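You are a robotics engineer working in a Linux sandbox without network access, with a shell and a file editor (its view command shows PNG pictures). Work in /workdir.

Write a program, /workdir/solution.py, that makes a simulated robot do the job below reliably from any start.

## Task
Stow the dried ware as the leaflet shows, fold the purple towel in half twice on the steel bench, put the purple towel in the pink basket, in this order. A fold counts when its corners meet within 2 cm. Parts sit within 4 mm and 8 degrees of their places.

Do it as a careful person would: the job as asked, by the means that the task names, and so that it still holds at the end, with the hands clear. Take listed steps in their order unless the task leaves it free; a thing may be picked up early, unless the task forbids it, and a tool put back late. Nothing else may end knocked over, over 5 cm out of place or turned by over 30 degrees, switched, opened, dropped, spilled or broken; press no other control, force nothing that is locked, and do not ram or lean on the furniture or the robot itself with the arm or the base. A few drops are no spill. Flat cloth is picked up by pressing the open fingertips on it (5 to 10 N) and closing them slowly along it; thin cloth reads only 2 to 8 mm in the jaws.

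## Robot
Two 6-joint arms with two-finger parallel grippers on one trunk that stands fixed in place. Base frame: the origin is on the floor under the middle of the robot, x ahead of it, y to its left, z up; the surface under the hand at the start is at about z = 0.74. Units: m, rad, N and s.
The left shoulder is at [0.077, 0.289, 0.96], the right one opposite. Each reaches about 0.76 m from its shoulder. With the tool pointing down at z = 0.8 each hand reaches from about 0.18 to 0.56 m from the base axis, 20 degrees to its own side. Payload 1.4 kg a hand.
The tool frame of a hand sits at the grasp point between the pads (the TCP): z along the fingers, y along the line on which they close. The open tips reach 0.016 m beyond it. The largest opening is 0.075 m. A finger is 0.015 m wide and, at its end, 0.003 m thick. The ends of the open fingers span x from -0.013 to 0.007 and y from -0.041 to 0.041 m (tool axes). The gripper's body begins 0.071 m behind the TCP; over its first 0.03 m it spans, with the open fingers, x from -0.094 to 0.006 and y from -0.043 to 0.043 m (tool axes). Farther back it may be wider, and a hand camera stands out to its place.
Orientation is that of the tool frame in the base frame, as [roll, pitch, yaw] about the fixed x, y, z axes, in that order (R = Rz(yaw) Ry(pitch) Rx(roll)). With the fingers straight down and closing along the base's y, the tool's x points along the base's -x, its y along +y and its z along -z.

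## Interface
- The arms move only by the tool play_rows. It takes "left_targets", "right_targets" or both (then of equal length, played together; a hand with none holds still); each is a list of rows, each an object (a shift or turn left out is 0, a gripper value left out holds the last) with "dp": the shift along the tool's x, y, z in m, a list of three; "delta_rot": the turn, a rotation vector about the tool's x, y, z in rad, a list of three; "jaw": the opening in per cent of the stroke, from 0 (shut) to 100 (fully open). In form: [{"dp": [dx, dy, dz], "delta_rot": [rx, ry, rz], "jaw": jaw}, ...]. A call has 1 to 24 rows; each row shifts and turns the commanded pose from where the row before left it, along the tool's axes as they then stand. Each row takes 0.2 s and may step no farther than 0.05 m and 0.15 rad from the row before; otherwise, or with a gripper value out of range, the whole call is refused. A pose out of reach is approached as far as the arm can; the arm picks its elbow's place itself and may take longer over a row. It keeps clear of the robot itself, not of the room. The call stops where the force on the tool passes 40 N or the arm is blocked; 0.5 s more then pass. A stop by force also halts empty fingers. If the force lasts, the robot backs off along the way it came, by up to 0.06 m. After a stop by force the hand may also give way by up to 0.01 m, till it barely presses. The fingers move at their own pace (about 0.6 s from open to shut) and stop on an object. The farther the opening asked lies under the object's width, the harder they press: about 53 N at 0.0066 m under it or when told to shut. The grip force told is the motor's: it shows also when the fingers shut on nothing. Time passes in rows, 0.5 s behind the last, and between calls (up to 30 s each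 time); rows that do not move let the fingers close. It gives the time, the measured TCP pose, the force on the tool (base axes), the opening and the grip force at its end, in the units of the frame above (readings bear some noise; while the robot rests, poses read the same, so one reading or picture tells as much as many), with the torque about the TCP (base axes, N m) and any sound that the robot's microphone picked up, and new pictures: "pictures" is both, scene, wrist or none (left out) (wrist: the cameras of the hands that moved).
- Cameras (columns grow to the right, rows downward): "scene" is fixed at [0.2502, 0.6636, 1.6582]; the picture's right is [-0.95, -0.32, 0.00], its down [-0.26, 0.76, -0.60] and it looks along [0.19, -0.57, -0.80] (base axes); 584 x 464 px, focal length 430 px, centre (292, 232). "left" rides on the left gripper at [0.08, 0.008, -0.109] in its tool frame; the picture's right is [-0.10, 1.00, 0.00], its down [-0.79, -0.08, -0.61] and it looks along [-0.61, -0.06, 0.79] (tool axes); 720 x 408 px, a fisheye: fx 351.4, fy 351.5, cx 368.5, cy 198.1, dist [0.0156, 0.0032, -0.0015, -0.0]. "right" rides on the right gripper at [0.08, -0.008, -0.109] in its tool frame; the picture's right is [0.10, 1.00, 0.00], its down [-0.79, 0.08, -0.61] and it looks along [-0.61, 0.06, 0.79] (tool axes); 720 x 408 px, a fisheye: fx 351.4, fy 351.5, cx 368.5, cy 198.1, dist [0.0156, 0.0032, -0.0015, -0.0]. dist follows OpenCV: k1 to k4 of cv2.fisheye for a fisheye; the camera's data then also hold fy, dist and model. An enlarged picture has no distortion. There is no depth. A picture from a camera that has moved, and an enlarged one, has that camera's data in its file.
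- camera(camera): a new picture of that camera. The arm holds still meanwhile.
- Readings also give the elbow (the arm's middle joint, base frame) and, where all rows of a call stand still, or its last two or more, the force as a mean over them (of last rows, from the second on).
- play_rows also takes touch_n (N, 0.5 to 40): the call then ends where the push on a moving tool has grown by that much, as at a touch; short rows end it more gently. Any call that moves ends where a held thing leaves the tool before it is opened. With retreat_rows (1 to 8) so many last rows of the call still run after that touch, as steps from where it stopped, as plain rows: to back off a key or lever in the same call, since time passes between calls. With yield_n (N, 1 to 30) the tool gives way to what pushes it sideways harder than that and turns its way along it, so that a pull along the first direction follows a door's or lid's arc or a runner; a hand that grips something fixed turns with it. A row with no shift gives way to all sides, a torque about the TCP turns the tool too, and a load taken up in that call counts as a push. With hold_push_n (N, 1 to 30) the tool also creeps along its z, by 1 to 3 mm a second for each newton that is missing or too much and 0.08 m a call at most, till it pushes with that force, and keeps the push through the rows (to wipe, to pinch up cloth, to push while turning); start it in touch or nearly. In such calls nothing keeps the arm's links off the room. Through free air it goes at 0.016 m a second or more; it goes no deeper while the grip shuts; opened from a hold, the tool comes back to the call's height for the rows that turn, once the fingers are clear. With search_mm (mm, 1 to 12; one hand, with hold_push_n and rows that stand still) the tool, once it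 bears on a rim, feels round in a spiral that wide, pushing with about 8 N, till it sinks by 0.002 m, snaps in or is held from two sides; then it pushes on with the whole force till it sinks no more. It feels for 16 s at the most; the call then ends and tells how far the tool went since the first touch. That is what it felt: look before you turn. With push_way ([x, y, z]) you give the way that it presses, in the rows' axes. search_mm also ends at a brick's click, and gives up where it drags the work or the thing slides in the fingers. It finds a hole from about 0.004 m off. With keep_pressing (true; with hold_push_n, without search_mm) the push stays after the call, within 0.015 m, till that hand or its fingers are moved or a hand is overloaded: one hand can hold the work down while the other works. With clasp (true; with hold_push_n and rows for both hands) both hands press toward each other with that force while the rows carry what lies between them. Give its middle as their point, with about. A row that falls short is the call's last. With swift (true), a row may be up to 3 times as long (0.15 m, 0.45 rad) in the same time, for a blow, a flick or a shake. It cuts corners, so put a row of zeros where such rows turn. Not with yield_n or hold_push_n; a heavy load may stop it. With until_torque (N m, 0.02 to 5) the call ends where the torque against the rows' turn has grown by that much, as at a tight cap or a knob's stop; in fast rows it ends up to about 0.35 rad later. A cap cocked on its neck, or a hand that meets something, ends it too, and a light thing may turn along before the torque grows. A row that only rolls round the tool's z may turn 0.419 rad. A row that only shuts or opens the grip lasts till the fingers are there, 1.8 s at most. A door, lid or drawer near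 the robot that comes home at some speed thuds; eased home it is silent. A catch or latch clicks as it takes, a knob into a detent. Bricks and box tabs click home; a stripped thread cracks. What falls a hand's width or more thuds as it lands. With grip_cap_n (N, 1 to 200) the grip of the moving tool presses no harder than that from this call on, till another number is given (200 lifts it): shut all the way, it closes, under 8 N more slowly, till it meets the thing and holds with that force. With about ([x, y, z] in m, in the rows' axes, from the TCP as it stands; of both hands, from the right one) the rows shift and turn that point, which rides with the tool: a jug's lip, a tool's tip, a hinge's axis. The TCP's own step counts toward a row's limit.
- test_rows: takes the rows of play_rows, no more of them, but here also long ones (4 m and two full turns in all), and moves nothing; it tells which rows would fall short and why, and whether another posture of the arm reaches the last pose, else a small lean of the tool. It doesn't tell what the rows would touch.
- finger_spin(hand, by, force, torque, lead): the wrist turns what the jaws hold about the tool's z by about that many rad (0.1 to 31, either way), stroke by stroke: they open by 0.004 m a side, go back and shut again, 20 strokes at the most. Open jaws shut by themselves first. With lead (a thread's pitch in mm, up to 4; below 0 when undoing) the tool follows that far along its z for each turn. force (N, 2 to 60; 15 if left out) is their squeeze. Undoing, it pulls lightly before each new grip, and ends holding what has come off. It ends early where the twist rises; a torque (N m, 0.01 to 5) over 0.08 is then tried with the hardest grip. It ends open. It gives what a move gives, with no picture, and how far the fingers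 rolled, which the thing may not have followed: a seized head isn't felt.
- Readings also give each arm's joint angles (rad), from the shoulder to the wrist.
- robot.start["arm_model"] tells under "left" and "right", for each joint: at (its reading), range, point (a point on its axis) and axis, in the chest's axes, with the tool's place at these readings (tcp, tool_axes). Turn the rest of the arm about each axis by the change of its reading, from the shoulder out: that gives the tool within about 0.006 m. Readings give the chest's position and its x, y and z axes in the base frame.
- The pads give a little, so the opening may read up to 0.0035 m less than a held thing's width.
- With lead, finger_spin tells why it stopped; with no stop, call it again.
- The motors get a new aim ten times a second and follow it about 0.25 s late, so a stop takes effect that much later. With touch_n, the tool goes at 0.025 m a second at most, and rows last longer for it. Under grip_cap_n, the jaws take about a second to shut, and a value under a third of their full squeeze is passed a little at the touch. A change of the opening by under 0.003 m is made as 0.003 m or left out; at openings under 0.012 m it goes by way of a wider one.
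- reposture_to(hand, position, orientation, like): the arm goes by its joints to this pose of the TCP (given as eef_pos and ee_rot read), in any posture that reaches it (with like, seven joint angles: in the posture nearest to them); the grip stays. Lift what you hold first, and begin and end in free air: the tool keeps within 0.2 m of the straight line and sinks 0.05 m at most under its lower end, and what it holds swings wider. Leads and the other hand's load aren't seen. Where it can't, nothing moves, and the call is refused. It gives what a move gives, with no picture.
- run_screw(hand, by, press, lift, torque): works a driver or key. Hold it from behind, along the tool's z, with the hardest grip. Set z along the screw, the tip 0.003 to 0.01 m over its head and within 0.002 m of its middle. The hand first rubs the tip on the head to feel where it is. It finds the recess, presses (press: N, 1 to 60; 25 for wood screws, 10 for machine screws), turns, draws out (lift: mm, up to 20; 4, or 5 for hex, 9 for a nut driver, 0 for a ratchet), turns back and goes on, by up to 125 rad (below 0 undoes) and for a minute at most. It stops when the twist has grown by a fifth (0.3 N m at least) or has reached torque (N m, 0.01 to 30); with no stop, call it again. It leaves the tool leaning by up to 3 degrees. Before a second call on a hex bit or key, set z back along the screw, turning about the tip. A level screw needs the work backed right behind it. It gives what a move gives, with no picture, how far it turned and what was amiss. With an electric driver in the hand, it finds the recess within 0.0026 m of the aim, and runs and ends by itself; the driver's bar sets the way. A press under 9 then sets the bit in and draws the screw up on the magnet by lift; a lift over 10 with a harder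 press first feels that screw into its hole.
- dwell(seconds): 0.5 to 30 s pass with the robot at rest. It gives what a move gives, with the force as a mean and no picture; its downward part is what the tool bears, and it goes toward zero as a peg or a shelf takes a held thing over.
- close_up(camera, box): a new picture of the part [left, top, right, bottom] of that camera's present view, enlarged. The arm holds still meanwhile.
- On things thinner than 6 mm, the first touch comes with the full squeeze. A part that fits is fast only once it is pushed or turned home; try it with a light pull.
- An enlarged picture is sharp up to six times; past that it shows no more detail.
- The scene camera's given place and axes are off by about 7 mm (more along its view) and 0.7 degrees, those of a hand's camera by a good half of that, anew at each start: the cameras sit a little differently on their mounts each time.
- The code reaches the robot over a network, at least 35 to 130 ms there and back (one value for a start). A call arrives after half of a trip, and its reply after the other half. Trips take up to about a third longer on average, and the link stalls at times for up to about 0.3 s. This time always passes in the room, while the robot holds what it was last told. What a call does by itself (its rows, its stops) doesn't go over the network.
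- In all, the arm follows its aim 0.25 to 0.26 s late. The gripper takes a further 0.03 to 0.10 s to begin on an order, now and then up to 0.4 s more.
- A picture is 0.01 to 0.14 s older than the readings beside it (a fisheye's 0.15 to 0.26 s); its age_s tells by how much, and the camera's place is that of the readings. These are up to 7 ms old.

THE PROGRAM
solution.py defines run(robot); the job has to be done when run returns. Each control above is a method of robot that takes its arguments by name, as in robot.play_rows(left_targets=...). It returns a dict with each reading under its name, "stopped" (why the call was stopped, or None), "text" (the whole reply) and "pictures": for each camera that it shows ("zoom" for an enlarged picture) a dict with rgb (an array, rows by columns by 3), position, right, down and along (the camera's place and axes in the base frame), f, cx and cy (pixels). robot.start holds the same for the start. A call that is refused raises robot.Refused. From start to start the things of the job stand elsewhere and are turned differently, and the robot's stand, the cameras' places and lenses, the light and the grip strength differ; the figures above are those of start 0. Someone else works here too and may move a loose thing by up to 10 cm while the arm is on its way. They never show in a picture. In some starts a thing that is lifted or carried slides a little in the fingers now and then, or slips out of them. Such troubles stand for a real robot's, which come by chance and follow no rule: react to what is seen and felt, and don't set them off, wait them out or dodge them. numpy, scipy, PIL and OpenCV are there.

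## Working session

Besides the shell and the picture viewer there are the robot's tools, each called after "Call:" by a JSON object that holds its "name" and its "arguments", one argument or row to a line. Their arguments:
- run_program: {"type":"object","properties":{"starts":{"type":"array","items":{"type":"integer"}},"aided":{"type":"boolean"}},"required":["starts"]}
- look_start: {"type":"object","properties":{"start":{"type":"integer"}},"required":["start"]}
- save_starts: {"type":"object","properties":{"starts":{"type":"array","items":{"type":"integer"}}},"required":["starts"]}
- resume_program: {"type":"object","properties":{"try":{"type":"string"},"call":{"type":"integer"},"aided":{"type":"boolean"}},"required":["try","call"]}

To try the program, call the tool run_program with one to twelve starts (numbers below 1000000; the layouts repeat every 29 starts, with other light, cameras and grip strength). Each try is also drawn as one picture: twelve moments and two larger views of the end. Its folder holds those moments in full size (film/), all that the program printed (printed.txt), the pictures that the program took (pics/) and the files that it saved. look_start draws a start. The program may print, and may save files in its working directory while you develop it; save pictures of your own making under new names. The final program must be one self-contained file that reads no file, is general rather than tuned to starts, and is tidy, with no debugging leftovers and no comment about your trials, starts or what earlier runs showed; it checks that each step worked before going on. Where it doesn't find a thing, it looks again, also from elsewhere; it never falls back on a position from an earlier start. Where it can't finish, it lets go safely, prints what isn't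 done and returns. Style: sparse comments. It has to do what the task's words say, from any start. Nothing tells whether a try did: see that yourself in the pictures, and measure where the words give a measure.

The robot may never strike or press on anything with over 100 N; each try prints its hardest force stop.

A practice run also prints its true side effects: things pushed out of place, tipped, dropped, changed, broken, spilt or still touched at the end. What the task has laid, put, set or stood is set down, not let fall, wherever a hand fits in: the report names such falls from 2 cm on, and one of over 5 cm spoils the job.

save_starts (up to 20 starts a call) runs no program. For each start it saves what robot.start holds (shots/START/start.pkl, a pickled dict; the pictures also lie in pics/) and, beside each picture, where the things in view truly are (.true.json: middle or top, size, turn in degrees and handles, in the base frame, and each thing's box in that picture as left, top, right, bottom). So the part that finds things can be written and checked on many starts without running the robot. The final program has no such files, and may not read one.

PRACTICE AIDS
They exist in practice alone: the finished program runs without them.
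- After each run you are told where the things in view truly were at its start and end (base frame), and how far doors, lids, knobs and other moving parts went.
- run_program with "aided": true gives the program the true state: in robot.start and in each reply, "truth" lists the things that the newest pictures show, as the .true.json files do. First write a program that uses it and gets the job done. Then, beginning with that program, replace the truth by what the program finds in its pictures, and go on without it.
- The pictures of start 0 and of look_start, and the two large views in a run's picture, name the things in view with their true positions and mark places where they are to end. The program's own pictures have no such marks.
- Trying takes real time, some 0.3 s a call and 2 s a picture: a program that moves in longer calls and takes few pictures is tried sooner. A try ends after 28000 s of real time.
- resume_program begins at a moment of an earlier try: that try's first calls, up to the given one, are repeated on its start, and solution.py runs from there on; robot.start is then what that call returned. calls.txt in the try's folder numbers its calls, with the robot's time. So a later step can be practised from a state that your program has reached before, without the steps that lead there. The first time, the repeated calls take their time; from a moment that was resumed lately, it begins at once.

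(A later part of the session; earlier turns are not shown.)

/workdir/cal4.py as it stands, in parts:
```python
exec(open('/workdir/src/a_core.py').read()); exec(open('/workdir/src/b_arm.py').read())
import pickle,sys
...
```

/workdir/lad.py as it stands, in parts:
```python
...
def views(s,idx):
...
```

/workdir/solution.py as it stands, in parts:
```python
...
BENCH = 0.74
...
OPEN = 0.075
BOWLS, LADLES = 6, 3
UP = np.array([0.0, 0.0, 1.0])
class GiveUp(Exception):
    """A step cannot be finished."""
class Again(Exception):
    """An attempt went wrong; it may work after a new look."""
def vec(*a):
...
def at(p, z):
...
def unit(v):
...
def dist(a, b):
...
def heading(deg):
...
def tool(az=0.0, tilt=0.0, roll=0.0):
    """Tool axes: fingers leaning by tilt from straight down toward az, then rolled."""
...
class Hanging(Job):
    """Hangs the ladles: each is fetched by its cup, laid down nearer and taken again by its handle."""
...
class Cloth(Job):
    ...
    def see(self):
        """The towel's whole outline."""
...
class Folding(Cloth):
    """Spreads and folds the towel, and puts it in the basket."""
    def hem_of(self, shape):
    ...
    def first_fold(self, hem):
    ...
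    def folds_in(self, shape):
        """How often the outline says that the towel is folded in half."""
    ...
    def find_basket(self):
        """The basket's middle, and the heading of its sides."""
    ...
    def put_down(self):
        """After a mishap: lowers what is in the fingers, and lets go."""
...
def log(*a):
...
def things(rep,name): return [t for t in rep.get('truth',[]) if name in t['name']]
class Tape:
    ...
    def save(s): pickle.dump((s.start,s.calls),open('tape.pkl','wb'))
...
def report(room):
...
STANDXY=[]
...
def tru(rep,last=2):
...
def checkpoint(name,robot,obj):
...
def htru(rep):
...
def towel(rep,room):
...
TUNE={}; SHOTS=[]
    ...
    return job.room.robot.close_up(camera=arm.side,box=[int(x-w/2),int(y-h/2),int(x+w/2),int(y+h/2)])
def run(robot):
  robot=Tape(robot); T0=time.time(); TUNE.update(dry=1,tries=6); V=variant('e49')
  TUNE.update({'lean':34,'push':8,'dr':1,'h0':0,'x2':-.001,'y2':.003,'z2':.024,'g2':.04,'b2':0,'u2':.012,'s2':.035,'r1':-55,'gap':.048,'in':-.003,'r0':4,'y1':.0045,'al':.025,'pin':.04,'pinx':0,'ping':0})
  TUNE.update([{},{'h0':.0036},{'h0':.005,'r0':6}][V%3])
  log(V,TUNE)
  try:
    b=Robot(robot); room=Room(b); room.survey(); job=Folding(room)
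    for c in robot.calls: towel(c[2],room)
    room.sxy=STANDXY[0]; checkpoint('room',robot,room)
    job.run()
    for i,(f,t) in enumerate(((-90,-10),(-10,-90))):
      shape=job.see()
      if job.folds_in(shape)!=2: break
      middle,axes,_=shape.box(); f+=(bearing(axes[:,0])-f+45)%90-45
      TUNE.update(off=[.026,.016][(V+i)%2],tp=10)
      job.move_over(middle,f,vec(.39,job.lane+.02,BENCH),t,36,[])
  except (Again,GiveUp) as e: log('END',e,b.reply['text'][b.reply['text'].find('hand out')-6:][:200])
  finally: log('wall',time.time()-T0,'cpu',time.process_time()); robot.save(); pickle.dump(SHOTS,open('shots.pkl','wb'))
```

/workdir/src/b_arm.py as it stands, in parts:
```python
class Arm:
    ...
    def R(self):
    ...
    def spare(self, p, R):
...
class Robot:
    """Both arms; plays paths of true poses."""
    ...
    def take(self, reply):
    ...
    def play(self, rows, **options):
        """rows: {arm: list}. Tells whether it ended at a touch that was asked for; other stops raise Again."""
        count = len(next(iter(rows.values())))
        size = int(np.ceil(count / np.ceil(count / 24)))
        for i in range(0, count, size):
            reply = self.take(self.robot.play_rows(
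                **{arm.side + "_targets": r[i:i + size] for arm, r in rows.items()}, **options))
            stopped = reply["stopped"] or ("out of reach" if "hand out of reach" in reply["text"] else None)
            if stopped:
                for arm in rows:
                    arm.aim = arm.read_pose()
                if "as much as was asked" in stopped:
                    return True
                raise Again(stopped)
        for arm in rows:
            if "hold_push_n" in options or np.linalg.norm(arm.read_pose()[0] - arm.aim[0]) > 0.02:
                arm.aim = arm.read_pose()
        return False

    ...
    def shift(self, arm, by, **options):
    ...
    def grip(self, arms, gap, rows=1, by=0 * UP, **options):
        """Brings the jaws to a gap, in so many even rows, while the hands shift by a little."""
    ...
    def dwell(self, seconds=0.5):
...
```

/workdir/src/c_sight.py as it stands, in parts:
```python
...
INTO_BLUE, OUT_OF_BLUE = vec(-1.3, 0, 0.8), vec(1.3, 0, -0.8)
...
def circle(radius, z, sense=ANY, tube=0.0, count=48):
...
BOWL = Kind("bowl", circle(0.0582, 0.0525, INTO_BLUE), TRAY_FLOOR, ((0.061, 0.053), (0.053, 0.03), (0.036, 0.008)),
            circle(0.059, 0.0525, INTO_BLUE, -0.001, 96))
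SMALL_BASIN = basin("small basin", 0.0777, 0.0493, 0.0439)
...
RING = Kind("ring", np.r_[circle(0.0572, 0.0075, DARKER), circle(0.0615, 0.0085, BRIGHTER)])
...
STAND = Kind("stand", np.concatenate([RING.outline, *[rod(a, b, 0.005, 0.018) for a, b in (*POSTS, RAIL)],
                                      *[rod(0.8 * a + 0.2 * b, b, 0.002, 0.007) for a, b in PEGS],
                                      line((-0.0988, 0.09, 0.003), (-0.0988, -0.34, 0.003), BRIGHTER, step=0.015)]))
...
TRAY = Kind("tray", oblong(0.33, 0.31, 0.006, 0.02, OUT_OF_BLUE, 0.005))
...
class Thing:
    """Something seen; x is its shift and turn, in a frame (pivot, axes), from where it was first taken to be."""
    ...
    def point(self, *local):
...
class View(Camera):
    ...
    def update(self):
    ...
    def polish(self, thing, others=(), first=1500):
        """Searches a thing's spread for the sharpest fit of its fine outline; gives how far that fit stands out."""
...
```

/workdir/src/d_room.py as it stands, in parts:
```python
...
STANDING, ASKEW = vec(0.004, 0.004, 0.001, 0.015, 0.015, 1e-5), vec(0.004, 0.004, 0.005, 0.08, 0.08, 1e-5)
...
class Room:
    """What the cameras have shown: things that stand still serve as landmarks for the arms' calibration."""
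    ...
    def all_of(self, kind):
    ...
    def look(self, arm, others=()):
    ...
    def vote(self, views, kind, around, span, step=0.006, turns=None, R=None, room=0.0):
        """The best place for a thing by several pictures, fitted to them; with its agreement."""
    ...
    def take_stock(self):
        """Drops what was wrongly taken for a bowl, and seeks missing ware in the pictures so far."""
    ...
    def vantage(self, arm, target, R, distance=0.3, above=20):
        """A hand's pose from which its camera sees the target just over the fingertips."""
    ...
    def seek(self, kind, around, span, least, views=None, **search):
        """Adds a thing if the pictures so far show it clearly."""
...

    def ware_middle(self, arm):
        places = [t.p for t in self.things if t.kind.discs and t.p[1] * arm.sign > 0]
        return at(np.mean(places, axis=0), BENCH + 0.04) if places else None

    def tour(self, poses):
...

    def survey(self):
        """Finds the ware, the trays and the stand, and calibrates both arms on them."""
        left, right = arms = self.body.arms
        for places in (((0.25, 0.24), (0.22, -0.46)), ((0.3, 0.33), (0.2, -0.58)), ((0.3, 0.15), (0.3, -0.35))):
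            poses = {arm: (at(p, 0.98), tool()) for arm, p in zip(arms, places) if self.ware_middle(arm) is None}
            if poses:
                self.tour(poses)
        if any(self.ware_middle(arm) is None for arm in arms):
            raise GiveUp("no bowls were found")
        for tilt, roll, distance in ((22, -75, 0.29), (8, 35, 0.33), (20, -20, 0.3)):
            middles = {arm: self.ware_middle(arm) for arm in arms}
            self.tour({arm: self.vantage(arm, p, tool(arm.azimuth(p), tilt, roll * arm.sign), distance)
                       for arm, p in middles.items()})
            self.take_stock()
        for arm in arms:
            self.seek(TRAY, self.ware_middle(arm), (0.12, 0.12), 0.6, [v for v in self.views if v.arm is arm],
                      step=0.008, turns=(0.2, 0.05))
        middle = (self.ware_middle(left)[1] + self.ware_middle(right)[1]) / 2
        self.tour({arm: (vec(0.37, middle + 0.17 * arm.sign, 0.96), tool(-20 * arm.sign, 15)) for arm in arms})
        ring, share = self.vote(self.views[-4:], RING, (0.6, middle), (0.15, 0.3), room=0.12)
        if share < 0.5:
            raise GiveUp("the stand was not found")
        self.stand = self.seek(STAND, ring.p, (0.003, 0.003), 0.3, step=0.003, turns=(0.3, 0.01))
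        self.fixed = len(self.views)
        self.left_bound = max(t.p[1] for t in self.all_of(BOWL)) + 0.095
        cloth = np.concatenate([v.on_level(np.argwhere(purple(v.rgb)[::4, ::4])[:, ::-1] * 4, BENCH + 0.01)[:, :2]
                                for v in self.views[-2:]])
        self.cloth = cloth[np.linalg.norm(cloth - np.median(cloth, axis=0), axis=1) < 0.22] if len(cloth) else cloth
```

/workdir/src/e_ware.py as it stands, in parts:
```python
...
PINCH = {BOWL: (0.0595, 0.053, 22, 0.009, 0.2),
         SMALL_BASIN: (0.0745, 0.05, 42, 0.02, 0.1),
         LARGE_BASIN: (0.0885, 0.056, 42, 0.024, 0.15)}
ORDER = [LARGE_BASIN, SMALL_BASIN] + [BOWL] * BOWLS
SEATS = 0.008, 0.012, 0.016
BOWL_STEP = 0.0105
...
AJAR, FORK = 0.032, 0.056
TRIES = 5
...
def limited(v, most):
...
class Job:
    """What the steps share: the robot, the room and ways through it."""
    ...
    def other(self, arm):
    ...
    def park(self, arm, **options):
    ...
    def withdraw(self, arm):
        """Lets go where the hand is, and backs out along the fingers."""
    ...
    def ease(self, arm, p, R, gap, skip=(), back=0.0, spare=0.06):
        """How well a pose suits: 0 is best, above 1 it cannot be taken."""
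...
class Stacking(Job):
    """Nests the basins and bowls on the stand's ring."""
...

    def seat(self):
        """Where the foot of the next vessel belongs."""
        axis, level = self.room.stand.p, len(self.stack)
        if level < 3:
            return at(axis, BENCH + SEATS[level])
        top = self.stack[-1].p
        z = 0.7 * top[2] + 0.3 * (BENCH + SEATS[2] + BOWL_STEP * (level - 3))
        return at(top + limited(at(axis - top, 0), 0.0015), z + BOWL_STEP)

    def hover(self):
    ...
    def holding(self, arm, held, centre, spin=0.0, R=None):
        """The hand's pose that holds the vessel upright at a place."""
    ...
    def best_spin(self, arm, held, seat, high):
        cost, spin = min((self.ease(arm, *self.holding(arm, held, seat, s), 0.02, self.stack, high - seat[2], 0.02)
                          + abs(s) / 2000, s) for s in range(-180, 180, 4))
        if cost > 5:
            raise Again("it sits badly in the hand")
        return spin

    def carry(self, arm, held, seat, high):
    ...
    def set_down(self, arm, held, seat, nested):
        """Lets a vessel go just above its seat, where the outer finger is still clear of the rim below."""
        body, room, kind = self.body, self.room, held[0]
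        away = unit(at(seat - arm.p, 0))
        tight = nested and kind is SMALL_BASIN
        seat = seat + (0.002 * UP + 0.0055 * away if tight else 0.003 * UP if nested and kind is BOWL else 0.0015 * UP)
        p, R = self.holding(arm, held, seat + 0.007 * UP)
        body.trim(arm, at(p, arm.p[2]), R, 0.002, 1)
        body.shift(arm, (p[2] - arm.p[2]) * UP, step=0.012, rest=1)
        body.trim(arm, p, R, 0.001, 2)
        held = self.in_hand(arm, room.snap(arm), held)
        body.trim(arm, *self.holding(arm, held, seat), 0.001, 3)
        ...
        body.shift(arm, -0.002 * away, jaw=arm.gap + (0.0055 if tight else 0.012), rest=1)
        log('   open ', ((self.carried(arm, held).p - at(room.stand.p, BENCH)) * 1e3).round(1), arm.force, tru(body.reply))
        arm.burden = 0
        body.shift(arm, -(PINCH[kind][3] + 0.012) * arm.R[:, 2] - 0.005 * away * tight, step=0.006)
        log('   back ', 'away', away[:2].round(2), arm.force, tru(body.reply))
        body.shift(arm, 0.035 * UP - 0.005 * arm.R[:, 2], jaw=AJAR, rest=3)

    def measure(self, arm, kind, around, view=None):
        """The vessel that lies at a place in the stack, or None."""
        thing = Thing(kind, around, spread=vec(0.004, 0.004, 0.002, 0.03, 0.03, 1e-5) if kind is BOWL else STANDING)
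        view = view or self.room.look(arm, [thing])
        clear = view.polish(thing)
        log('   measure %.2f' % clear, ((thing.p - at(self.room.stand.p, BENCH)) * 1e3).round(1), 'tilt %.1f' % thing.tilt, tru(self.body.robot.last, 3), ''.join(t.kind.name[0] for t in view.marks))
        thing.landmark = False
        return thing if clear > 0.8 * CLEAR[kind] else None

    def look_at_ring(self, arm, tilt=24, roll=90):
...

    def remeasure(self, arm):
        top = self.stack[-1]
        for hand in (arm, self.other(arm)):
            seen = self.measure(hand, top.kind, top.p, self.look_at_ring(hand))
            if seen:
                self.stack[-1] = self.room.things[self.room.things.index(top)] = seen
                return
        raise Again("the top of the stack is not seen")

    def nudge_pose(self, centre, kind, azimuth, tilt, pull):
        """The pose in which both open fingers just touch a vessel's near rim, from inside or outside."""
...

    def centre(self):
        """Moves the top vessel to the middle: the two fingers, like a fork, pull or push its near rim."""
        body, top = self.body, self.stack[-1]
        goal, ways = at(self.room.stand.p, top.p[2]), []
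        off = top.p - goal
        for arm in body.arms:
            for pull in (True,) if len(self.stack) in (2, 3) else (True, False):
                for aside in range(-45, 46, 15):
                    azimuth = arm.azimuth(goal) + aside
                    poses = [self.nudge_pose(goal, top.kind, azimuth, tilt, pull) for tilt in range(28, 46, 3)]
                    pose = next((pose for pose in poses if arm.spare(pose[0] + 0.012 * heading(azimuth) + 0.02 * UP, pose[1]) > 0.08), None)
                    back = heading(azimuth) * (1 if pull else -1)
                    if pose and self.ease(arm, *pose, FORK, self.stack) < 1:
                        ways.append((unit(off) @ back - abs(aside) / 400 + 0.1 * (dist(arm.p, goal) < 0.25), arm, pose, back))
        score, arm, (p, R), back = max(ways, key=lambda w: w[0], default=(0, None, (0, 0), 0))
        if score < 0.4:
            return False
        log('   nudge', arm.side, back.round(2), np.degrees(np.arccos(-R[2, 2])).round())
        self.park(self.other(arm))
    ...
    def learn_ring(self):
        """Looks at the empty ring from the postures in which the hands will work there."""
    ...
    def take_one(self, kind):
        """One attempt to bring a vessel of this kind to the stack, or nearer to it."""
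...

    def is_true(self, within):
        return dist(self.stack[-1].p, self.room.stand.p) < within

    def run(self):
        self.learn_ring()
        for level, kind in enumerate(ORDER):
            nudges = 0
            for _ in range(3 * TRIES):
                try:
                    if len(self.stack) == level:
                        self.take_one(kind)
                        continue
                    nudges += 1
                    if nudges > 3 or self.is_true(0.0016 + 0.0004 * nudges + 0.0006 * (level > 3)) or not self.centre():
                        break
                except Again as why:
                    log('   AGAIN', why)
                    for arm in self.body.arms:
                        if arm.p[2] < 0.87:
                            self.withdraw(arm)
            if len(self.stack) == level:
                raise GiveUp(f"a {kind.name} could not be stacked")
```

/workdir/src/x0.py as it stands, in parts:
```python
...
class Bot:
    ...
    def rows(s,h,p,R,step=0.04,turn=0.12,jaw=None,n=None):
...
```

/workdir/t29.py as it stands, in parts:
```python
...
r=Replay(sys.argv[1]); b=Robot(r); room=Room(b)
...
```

```bash
cd /workdir && python3 - <<'E'
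import re
def sub(path, a, b, n=1):
    s=open(path).read(); assert s.count(a)>=1, (path,a); open(path,'w').write(s.replace(a,b) if n==0 else s.replace(a,b,n))
W='src/e_ware.py'
sub('src/c_sight.py','circle(0.059, 0.0525, INTO_BLUE, -0.001, 96)','circle(0.0593, 0.0525, INTO_BLUE, -0.001, 96)')
sub(W,'''        cost, spin = min((self.ease(arm, *self.holding(arm, held, seat, s), 0.02, self.stack, high - seat[2], 0.02)
                          + abs(s) / 2000, s) for s in range(-180, 180, 4))
        if cost > 5:
            raise Again("it sits badly in the hand")
        return spin
''','''        for spare in (0.02, -0.04, -0.1):
            cost, spin = min((self.ease(arm, *self.holding(arm, held, seat, s), 0.02, self.stack, high - seat[2], spare)
                              + abs(s) / 2000, s) for s in range(-180, 180, 4))
            if cost < 5:
                return spin
        raise Again("it sits badly in the hand")
''')
sub(W,'''        arm.burden = 0
        body.shift(arm, -(PINCH''','''        arm.burden = 0
        if tight:
            body.grip([arm], arm.gap + 0.012, 4, 0.0062 * arm.R[:, 1] * np.sign(arm.R[:, 1] @ away))
        body.shift(arm, -(PINCH''')
sub(W,'''    def measure(self, arm, kind, around, view=None):
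        """The vessel that lies at a place in the stack, or None."""
        thing = Thing(kind, around, spread=vec(0.004, 0.004, 0.002, 0.03, 0.03, 1e-5) if kind is BOWL else STANDING)
        view = view or self.room.look(arm, [thing])
        clear = view.polish(thing)
        log('   measure %.2f' % clear, ((thing.p - at(self.room.stand.p, BENCH)) * 1e3).round(1), 'tilt %.1f' % thing.tilt, tru(self.body.robot.last, 3), ''.join(t.kind.name[0] for t in view.marks))
        thing.landmark = False
''','''    def measure(self, arm, kind, around, view=None, others=()):
        """The vessel that lies at a place in the stack, or None."""
        thing = Thing(kind, around, spread=vec(0.004, 0.004, 0.002, 0.03, 0.03, 1e-5) if kind is BOWL else STANDING)
        view = view or self.room.look(arm, [thing])
        clear = view.polish(thing, others)
        log('   measure', kind.name[0], '%.2f' % clear, (self.offset(thing)[:2] * 1e3).round(1), 'z %.1f tilt %.1f' % ((thing.p[2] - BENCH) * 1e3, thing.tilt), tru(self.body.robot.last, 3), ''.join(t.kind.name[0] for t in view.marks))
        thing.landmark = False
''')
sub(W,'''    def seat(self):
        """Where the foot of the next vessel belongs."""
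        axis, level = self.room.stand.p, len(self.stack)
        if level < 3:
            return at(axis, BENCH + SEATS[level])
        top = self.stack[-1].p
        z = 0.7 * top[2] + 0.3 * (BENCH + SEATS[2] + BOWL_STEP * (level - 3))
        return at(top + limited(at(axis - top, 0), 0.0015), z + BOWL_STEP)
''','''    def offset(self, thing):
        return at(thing.point(0, 0, 0.04) - self.room.stand.p, 0)

    def seat(self):
        """Where the foot of the next vessel belongs."""
        axis, level = self.room.stand.p, len(self.stack)
        if level < 3:
            return at(axis, BENCH + SEATS[level])
        off, usual = limited(self.offset(self.stack[-1]), 0.008), BENCH + SEATS[2] + BOWL_STEP * (level - 3)
        z = usual + 0.7 * np.clip(self.stack[-1].p[2] - usual, -0.004, 0.006)
        return at(axis + off - limited(off, 0.0015), z + BOWL_STEP)
''')
sub(W,'''    def remeasure(self, arm):
        top = self.stack[-1]
        for hand in (arm, self.other(arm)):
            seen = self.measure(hand, top.kind, top.p, self.look_at_ring(hand))
            if seen:
                self.stack[-1] = self.room.things[self.room.things.index(top)] = seen
                return
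        raise Again("the top of the stack is not seen")
''','''    def exposed(self):
        """The vessels of the stack that can still be seen and moved, from the top down."""
        return self.stack[::-1][:2 if len(self.stack) == 2 else 1]

    def remeasure(self, arm):
        for hand in (arm, self.other(arm)):
            view, seen = self.look_at_ring(hand), []
            for thing in self.exposed():
                seen.append(self.measure(hand, thing.kind, thing.p, view, [t for t in seen if t]))
                if seen[-1]:
                    self.stack[self.stack.index(thing)] = self.room.things[self.room.things.index(thing)] = seen[-1]
            if seen[0]:
                return
        raise Again("the top of the stack is not seen")
''')
s=open(W).read()
a=s.index('    def centre(self):'); b=s.index("        log('   nudge', arm.side")
s=s[:a]+'''    def centre(self):
        """Moves the stack's top to the middle: the two fingers, like a fork, pull or push a near rim."""
        body, exposed, ways = self.body, self.exposed(), []
        nudges = [(exposed[0], self.offset(exposed[0]), True)]
        if len(self.stack) != 3:
            nudges.append((exposed[-1], np.mean([self.offset(t) for t in exposed], axis=0), False))
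        for (thing, off, pull), arm, aside in product(nudges, body.arms, range(-45, 46, 15)):
            goal = at(self.room.stand.p + self.offset(thing) - off, thing.p[2])
            azimuth = arm.azimuth(goal) + aside
            poses = [self.nudge_pose(goal, thing.kind, azimuth, tilt, pull) for tilt in range(28, 46, 3)]
            pose = next((pose for pose in poses if arm.spare(pose[0] + 0.012 * heading(azimuth) + 0.02 * UP, pose[1]) > 0.08), None)
            back = heading(azimuth) * (1 if pull else -1)
            if pose and off @ back > 0.0012 and self.ease(arm, *pose, FORK, self.stack) < 1:
                ways.append((unit(off) @ back - abs(aside) / 400 + 0.1 * (dist(arm.p, goal) < 0.25), arm, pose, back, off))
        score, arm, (p, R), back, off = max(ways, key=lambda w: w[0], default=(0, None, (0, 0), 0, 0))
        if score < 0.4:
            return False
'''+s[b:]
a=s.index('    def is_true(self, within):')
s=s[:a]+'''    def is_true(self, within):
        return all(np.linalg.norm(self.offset(thing)) < within for thing in self.exposed())

    def true_up(self):
        """Checks the vessel that was set last, by a second look where in doubt, and nudges it to its place."""
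        within = 0.002 if len(self.stack) < 5 else 0.003
        if len(self.stack) in (2, len(ORDER)) or not self.is_true(within):
            self.remeasure(min(self.body.arms, key=lambda arm: dist(arm.p, self.room.stand.p)))
        for nudges in range(3):
            if self.is_true(within + 0.0004 * nudges) or not self.centre():
                return

    def run(self):
        self.learn_ring()
        for level, kind in enumerate(ORDER):
            for _ in range(3 * TRIES):
                try:
                    if len(self.stack) > level:
                        self.true_up()
                        break
                    self.take_one(kind)
                except Again as why:
                    log('   AGAIN', why)
                    for arm in self.body.arms:
                        if arm.p[2] < 0.87:
                            self.withdraw(arm)
            if len(self.stack) == level:
                raise GiveUp(f"a {kind.name} could not be stacked")
'''
open(W,'w').write(s)
D='src/d_room.py'
sub(D,'''    def survey(self):
        """Finds the ware, the trays and the stand, and calibrates both arms on them."""
        left, right = arms = self.body.arms
        for places in (((0.25, 0.24), (0.22, -0.46)), ((0.3, 0.33), (0.2, -0.58)), ((0.3, 0.15), (0.3, -0.35))):
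            poses = {arm: (at(p, 0.98), tool()) for arm, p in zip(arms, places) if self.ware_middle(arm) is None}
            if poses:
                self.tour(poses)
        if any(self.ware_middle(arm) is None for arm in arms):
            raise GiveUp("no bowls were found")
        for tilt, roll, distance in ((22, -75, 0.29), (8, 35, 0.33), (20, -20, 0.3)):
            middles = {arm: self.ware_middle(arm) for arm in arms}
            self.tour({arm: self.vantage(arm, p, tool(arm.azimuth(p), tilt, roll * arm.sign), distance)
                       for arm, p in middles.items()})
            self.take_stock()
        for arm in arms:
            self.seek(TRAY, self.ware_middle(arm), (0.12, 0.12), 0.6, [v for v in self.views if v.arm is arm],
                      step=0.008, turns=(0.2, 0.05))
        middle = (self.ware_middle(left)[1] + self.ware_middle(right)[1]) / 2
        self.tour({arm: (vec(0.37, middle + 0.17 * arm.sign, 0.96), tool(-20 * arm.sign, 15)) for arm in arms})
        ring, share = self.vote(self.views[-4:], RING, (0.6, middle), (0.15, 0.3), room=0.12)
        if share < 0.5:
            raise GiveUp("the stand was not found")
        self.stand = self.seek(STAND, ring.p, (0.003, 0.003), 0.3, step=0.003, turns=(0.3, 0.01))
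''','''    def survey(self, swing=0):
        """Finds the ware, the trays and the stand, and calibrates both arms on them; swing varies the views."""
        arms, middles = self.body.arms, {}
        for arm in arms:
            arm.x, arm.slack = arm.mean.copy(), np.zeros(6)
        for places in (((0.25, 0.24), (0.22, -0.46)), ((0.3, 0.33), (0.2, -0.58)), ((0.3, 0.15), (0.3, -0.35))):
            if len(middles) < 2:
                self.tour({arm: (at(p, 0.98), tool(0, 0, swing)) for arm, p in zip(arms, places) if arm not in middles})
                middles = self.ware_middles()
        if len(middles) < 2:
            raise Again("no bowls were found")
        for tilt, roll, distance in ((22, -75, 0.29), (8, 35, 0.33), (20, -20, 0.3)):
            self.tour({arm: self.vantage(arm, p, tool(arm.azimuth(p), tilt, roll * arm.sign + swing), distance)
                       for arm, p in middles.items()})
            self.take_stock()
            middles.update(self.ware_middles())
        for arm, p in middles.items():
            self.seek(TRAY, p, (0.12, 0.12), 0.6, [v for v in self.views if v.arm is arm], step=0.008, turns=(0.2, 0.05))
        middle = np.mean([p[1] for p in middles.values()])
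        self.tour({arm: (vec(0.37, middle + 0.17 * arm.sign, 0.96), tool(-20 * arm.sign, 15, swing)) for arm in arms})
        ring, share = self.vote(self.views[-4:], RING, (0.6, middle), (0.15, 0.3), room=0.12)
        if share > 0.5:
            self.stand = self.seek(STAND, ring.p, (0.003, 0.003), 0.3, step=0.003, turns=(0.3, 0.01))
        if self.stand is None or len(self.all_of(BOWL)) < BOWLS - 1:
            raise Again("the stand and the ware were not found")
''')
sub(D,'''    def ware_middle(self, arm):
        places = [t.p for t in self.things if t.kind.discs and t.p[1] * arm.sign > 0]
        return at(np.mean(places, axis=0), BENCH + 0.04) if places else None
''','''    def ware_middles(self):
        """For each arm that has ware on its side: the middle of that ware."""
        places = {arm: [t.p for t in self.things if t.kind.discs and t.p[1] * arm.sign > 0] for arm in self.body.arms}
        return {arm: at(np.mean(p, axis=0), BENCH + 0.04) for arm, p in places.items() if p}
''')
sub('src/b_arm.py','''            reply = self.take(self.robot.play_rows(
                **{arm.side + "_targets": r[i:i + size] for arm, r in rows.items()}, **options))
            stopped = reply["stopped"] or ("out of reach" if "hand out of reach" in reply["text"] else None)
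''','''            try:
                reply = self.take(self.robot.play_rows(
                    **{arm.side + "_targets": r[i:i + size] for arm, r in rows.items()}, **options))
                stopped = reply["stopped"] or ("out of reach" if "hand out of reach" in reply["text"] else None)
            except self.robot.Refused as why:
                stopped = f"refused: {why}"
''')
open('src/h_main.py','w').write('''

STEPS = (("stacking the basins and bowls", Stacking), ("hanging the ladles", Hanging),
         ("folding the towel and putting it in the basket", Folding))


def surveyed(body):
    for swing in (0, 12, -12):
        with suppress(Again):
            room = Room(body)
            room.survey(swing)
            return room
    raise GiveUp("the stand and the ware were not found")


def clear_hands(room):
    job = Job(room)
    for arm in sorted(room.body.arms, key=lambda arm: arm.p[2]):
        if arm.p[2] < 0.86:
            job.withdraw(arm)
        with suppress(Again):
            job.park(arm, jaw=OPEN)


def run(robot):
    body, room, steps = Robot(robot), None, list(STEPS)
    try:
        room = surveyed(body)
        while steps:
            steps[0][1](room).run()
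            steps.pop(0)
        print("Done: the ware is stowed, and the towel lies folded in the basket.")
    except (GiveUp, Again) as why:
        print(f"Stopped, because {why}. Not done: {'; '.join(name for name, _ in steps)}.")
    if room:
        clear_hands(room)
''')
open('e7.py','w').write('''def run(robot):
  robot=Tape(robot); T0=time.time(); TUNE.update(y1=0)
  try:
    b=Robot(robot); room=surveyed(b); report(room)
    for c in robot.calls: tru(c[2]); towel(c[2],room)
    room.sxy=STANDXY[0]
    st=Stacking(room); st.run(); log('END1',tru(robot.last,9),b.reply['time_s'],time.time()-T0)
    h=Hanging(room); h.run(); log('END2',htru(robot.last),b.reply['time_s'],time.time()-T0)
    job=Folding(room); job.park(b.right); log('calls',len(robot.calls))
    basket=job.find_basket(); log('END3',basket,[(t['centre'],t['yaw']) for t in things(robot.last,'basket')],room.stand.p-STANDXY[0])
    for _ in range(4):
      shape=job.see()
      if job.folds_in(shape): break
      try: job.first_fold(job.hem_of(shape))
      except Again as e: log('   AGAIN',e); job.put_down()
    b.dwell(); checkpoint('room',robot,room)
  except (Again,GiveUp) as e: log('END',e,b.reply['text'][b.reply['text'].find('hand out')-6:][:200])
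  finally: log('wall',time.time()-T0,'cpu',time.process_time(),__import__('resource').getrusage(0).ru_maxrss/1e3); robot.save(); pickle.dump(SHOTS,open('shots.pkl','wb'))
''')
E
./mk.sh e7.py; python3 -m pyflakes solution.py 2>/dev/null | head; cat off.py | head -60; cat t29.py; df -h /workdir | tail -1; free -m
```

```text
import glob
for f in sorted(glob.glob('/workdir/src/[a-h]_*.py')): exec(compile(open(f).read(),f,'exec'))
import pickle,sys,json,os,time,io
exec(open('/workdir/src/dev.py').read().replace("open('log.txt','w')","sys.stdout if os.environ.get('LOG') else io.StringIO()"))
from mont import mont
np.set_printoptions(precision=4,suppress=True,linewidth=200)
class Fake:
    def __init__(s,n): s.start=pickle.load(open(f'/workdir/shots/{n}/start.pkl','rb')) if isinstance(n,int) else n
def truth(n):
    T={}
    for f in glob.glob(f'/workdir/shots/{n%29}/**/*.true.json',recursive=True):
        t=json.load(open(f))
        for o in (t if isinstance(t,list) else t['things']): T[(o['name'],tuple(o.get('centre',o.get('top'))))]=o
    return list(T.values())
def stand_xy(n): return vec(*[t for t in truth(n) if 'stand' in t['name']][0]['centre'][:2],0)
def true_things(n):
    S=stand_xy(n); o=[]
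    for k,ps in ((BOWL,[(-245,391),(-356,492),(-356,290),(-134,492),(-134,290),(-355,-487)]),(LARGE_BASIN,[(-173,-451)]),(SMALL_BASIN,[(-330,-314)]),(TRAY,[(-245,391),(-245,-389)])):
        for p in ps: o.append(Thing(k,S+at(vec(*p)/1000,k.foot),spread=vec(4e-4,4e-4,2e-4,1e-5,1e-5,1e-5)))
    return o
def rect(cam,o,e1,e2,w,h,res,grid=0.02,gamma=0.7):
    "image of the plane o+e1*s+e2*t; s right, t down"
    s,t=np.meshgrid((np.arange(int(w/res))+.5)*res,(np.arange(int(h/res))+.5)*res)
    P=vec(*o)+s[...,None]*vec(*e1)+t[...,None]*vec(*e2); u=cam.project(P)
    im=sample(cam.rgb,u)[...,::-1]*cam.sees(u)[...,None]; im=np.ascontiguousarray((255*(im/255.)**gamma).astype(np.uint8))
    if grid:
        for a in np.arange(0,w,grid):
            for c in np.arange(0,h,grid): cv2.circle(im,(int(a/res),int(c/res)),1,(0,255,255) if abs(a/grid%5)>.01 or abs(c/grid%5)>.01 else (0,0,255),-1)
    return im
def draw(cam,P,col=(0,255,0),im=None,r=1,gamma=0.7,k=1):
    if im is None:
        im=np.ascontiguousarray((255*(cam.rgb[...,::-1]/255.)**gamma).astype(np.uint8))
        if k!=1: im=cv2.resize(im,None,fx=k,fy=k,interpolation=cv2.INTER_CUBIC)
    U=np.atleast_2d(P); U=cam.project(U) if U.shape[-1]==3 else U
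    for u in U.reshape(-1,2)*k:
        if np.all(np.abs(u)<5000): cv2.circle(im,(int((u[0]-.5)*16),int((u[1]-.5)*16)),int(r*16),col,-1,cv2.LINE_AA,4)
    return im
def show(v,things=None,k=1,r=.8):
    im=draw(v,np.zeros((0,2)),k=k)
    for t in (v.marks if things is None else things):
        draw(v,v.edges(t,t.outline)[0],(0,0,255),im,r,k=k)
        if t in v.marks: draw(v,v.marks[t][1],(0,255,0),im,r,k=k)
    return im
def old_views(start):
    "views of run 005, with the old calibration"
    out,st=pickle.load(open(f'/workdir/runs/005_start{start}/cal.pkl','rb')); b=Robot(Fake(st)); C=pickle.load(open('/workdir/cals.pkl','rb')); V=[]
    for a in b.arms: c=C[(start,a.side)]; a.x=np.r_[c[:9],0,0,c[9:]]
    for h,rep in out:
        a=getattr(b,h); cam=Camera(rep['pictures'][h]); R=cam.R@a.mount[1].T; q=a.chain.solve(cam.p-R@a.mount[0],R)[0]
        a.reply=dict(st); a.reply[h+'_joint angles']=np.insert(q,2,0); V.append(View(rep['pictures'][h],a))
    return b,V
class Replay:
    "serves the recorded replies in order"
    def __init__(s,run): s.start,s.calls=pickle.load(open(f'/workdir/runs/{run}/tape.pkl','rb')); s.i=0; s.Refused=RuntimeError; s.run=run
    def full(s,i):
        r=s.calls[i][2]; P={}
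        for c,p in r.get('pictures',{}).items():
            f=sorted(glob.glob(f'/workdir/runs/{s.run}/pics/*_{c}.png'))
            if p['rgb'] is None:
                n=sum(c in x[2].get('pictures',{}) for x in s.calls[i:]); p=dict(p,rgb=cv2.imread(f[-n])[...,::-1].copy())
from off import *
r=Replay(sys.argv[1]); b=Robot(r); room=Room(b)
for name in('explore','take_stock'):
    def wrapf(f,name=name):
        def g(*a,**k):
            o=f(*a,**k); print(name,a[0].arm.side if a else '',[(t.kind.name[0],*np.round(t.p[:2]*1e3).astype(int).tolist(),round(float(room.agreement(room.views,t)),2)) for t in room.things],np.degrees(b.right.x[:6]).round(1),[''.join(t.kind.name[0] for t in v.marks) for v in room.views]); return o
        return g
    setattr(room,name,wrapf(getattr(room,name)))
try: room.survey()
except Exception as e: print(repr(e))
cv2.imwrite('v/a.png',mont([show(v,[t for t in room.things]) for v in room.views if v.arm is b.right],3,.75))
/dev/vda        252G  5.6G   76G   7% /
               total        used        free      shared  buff/cache   available
Mem:            3984         313        3740          13         111        3671
Swap:              0           0           0
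```

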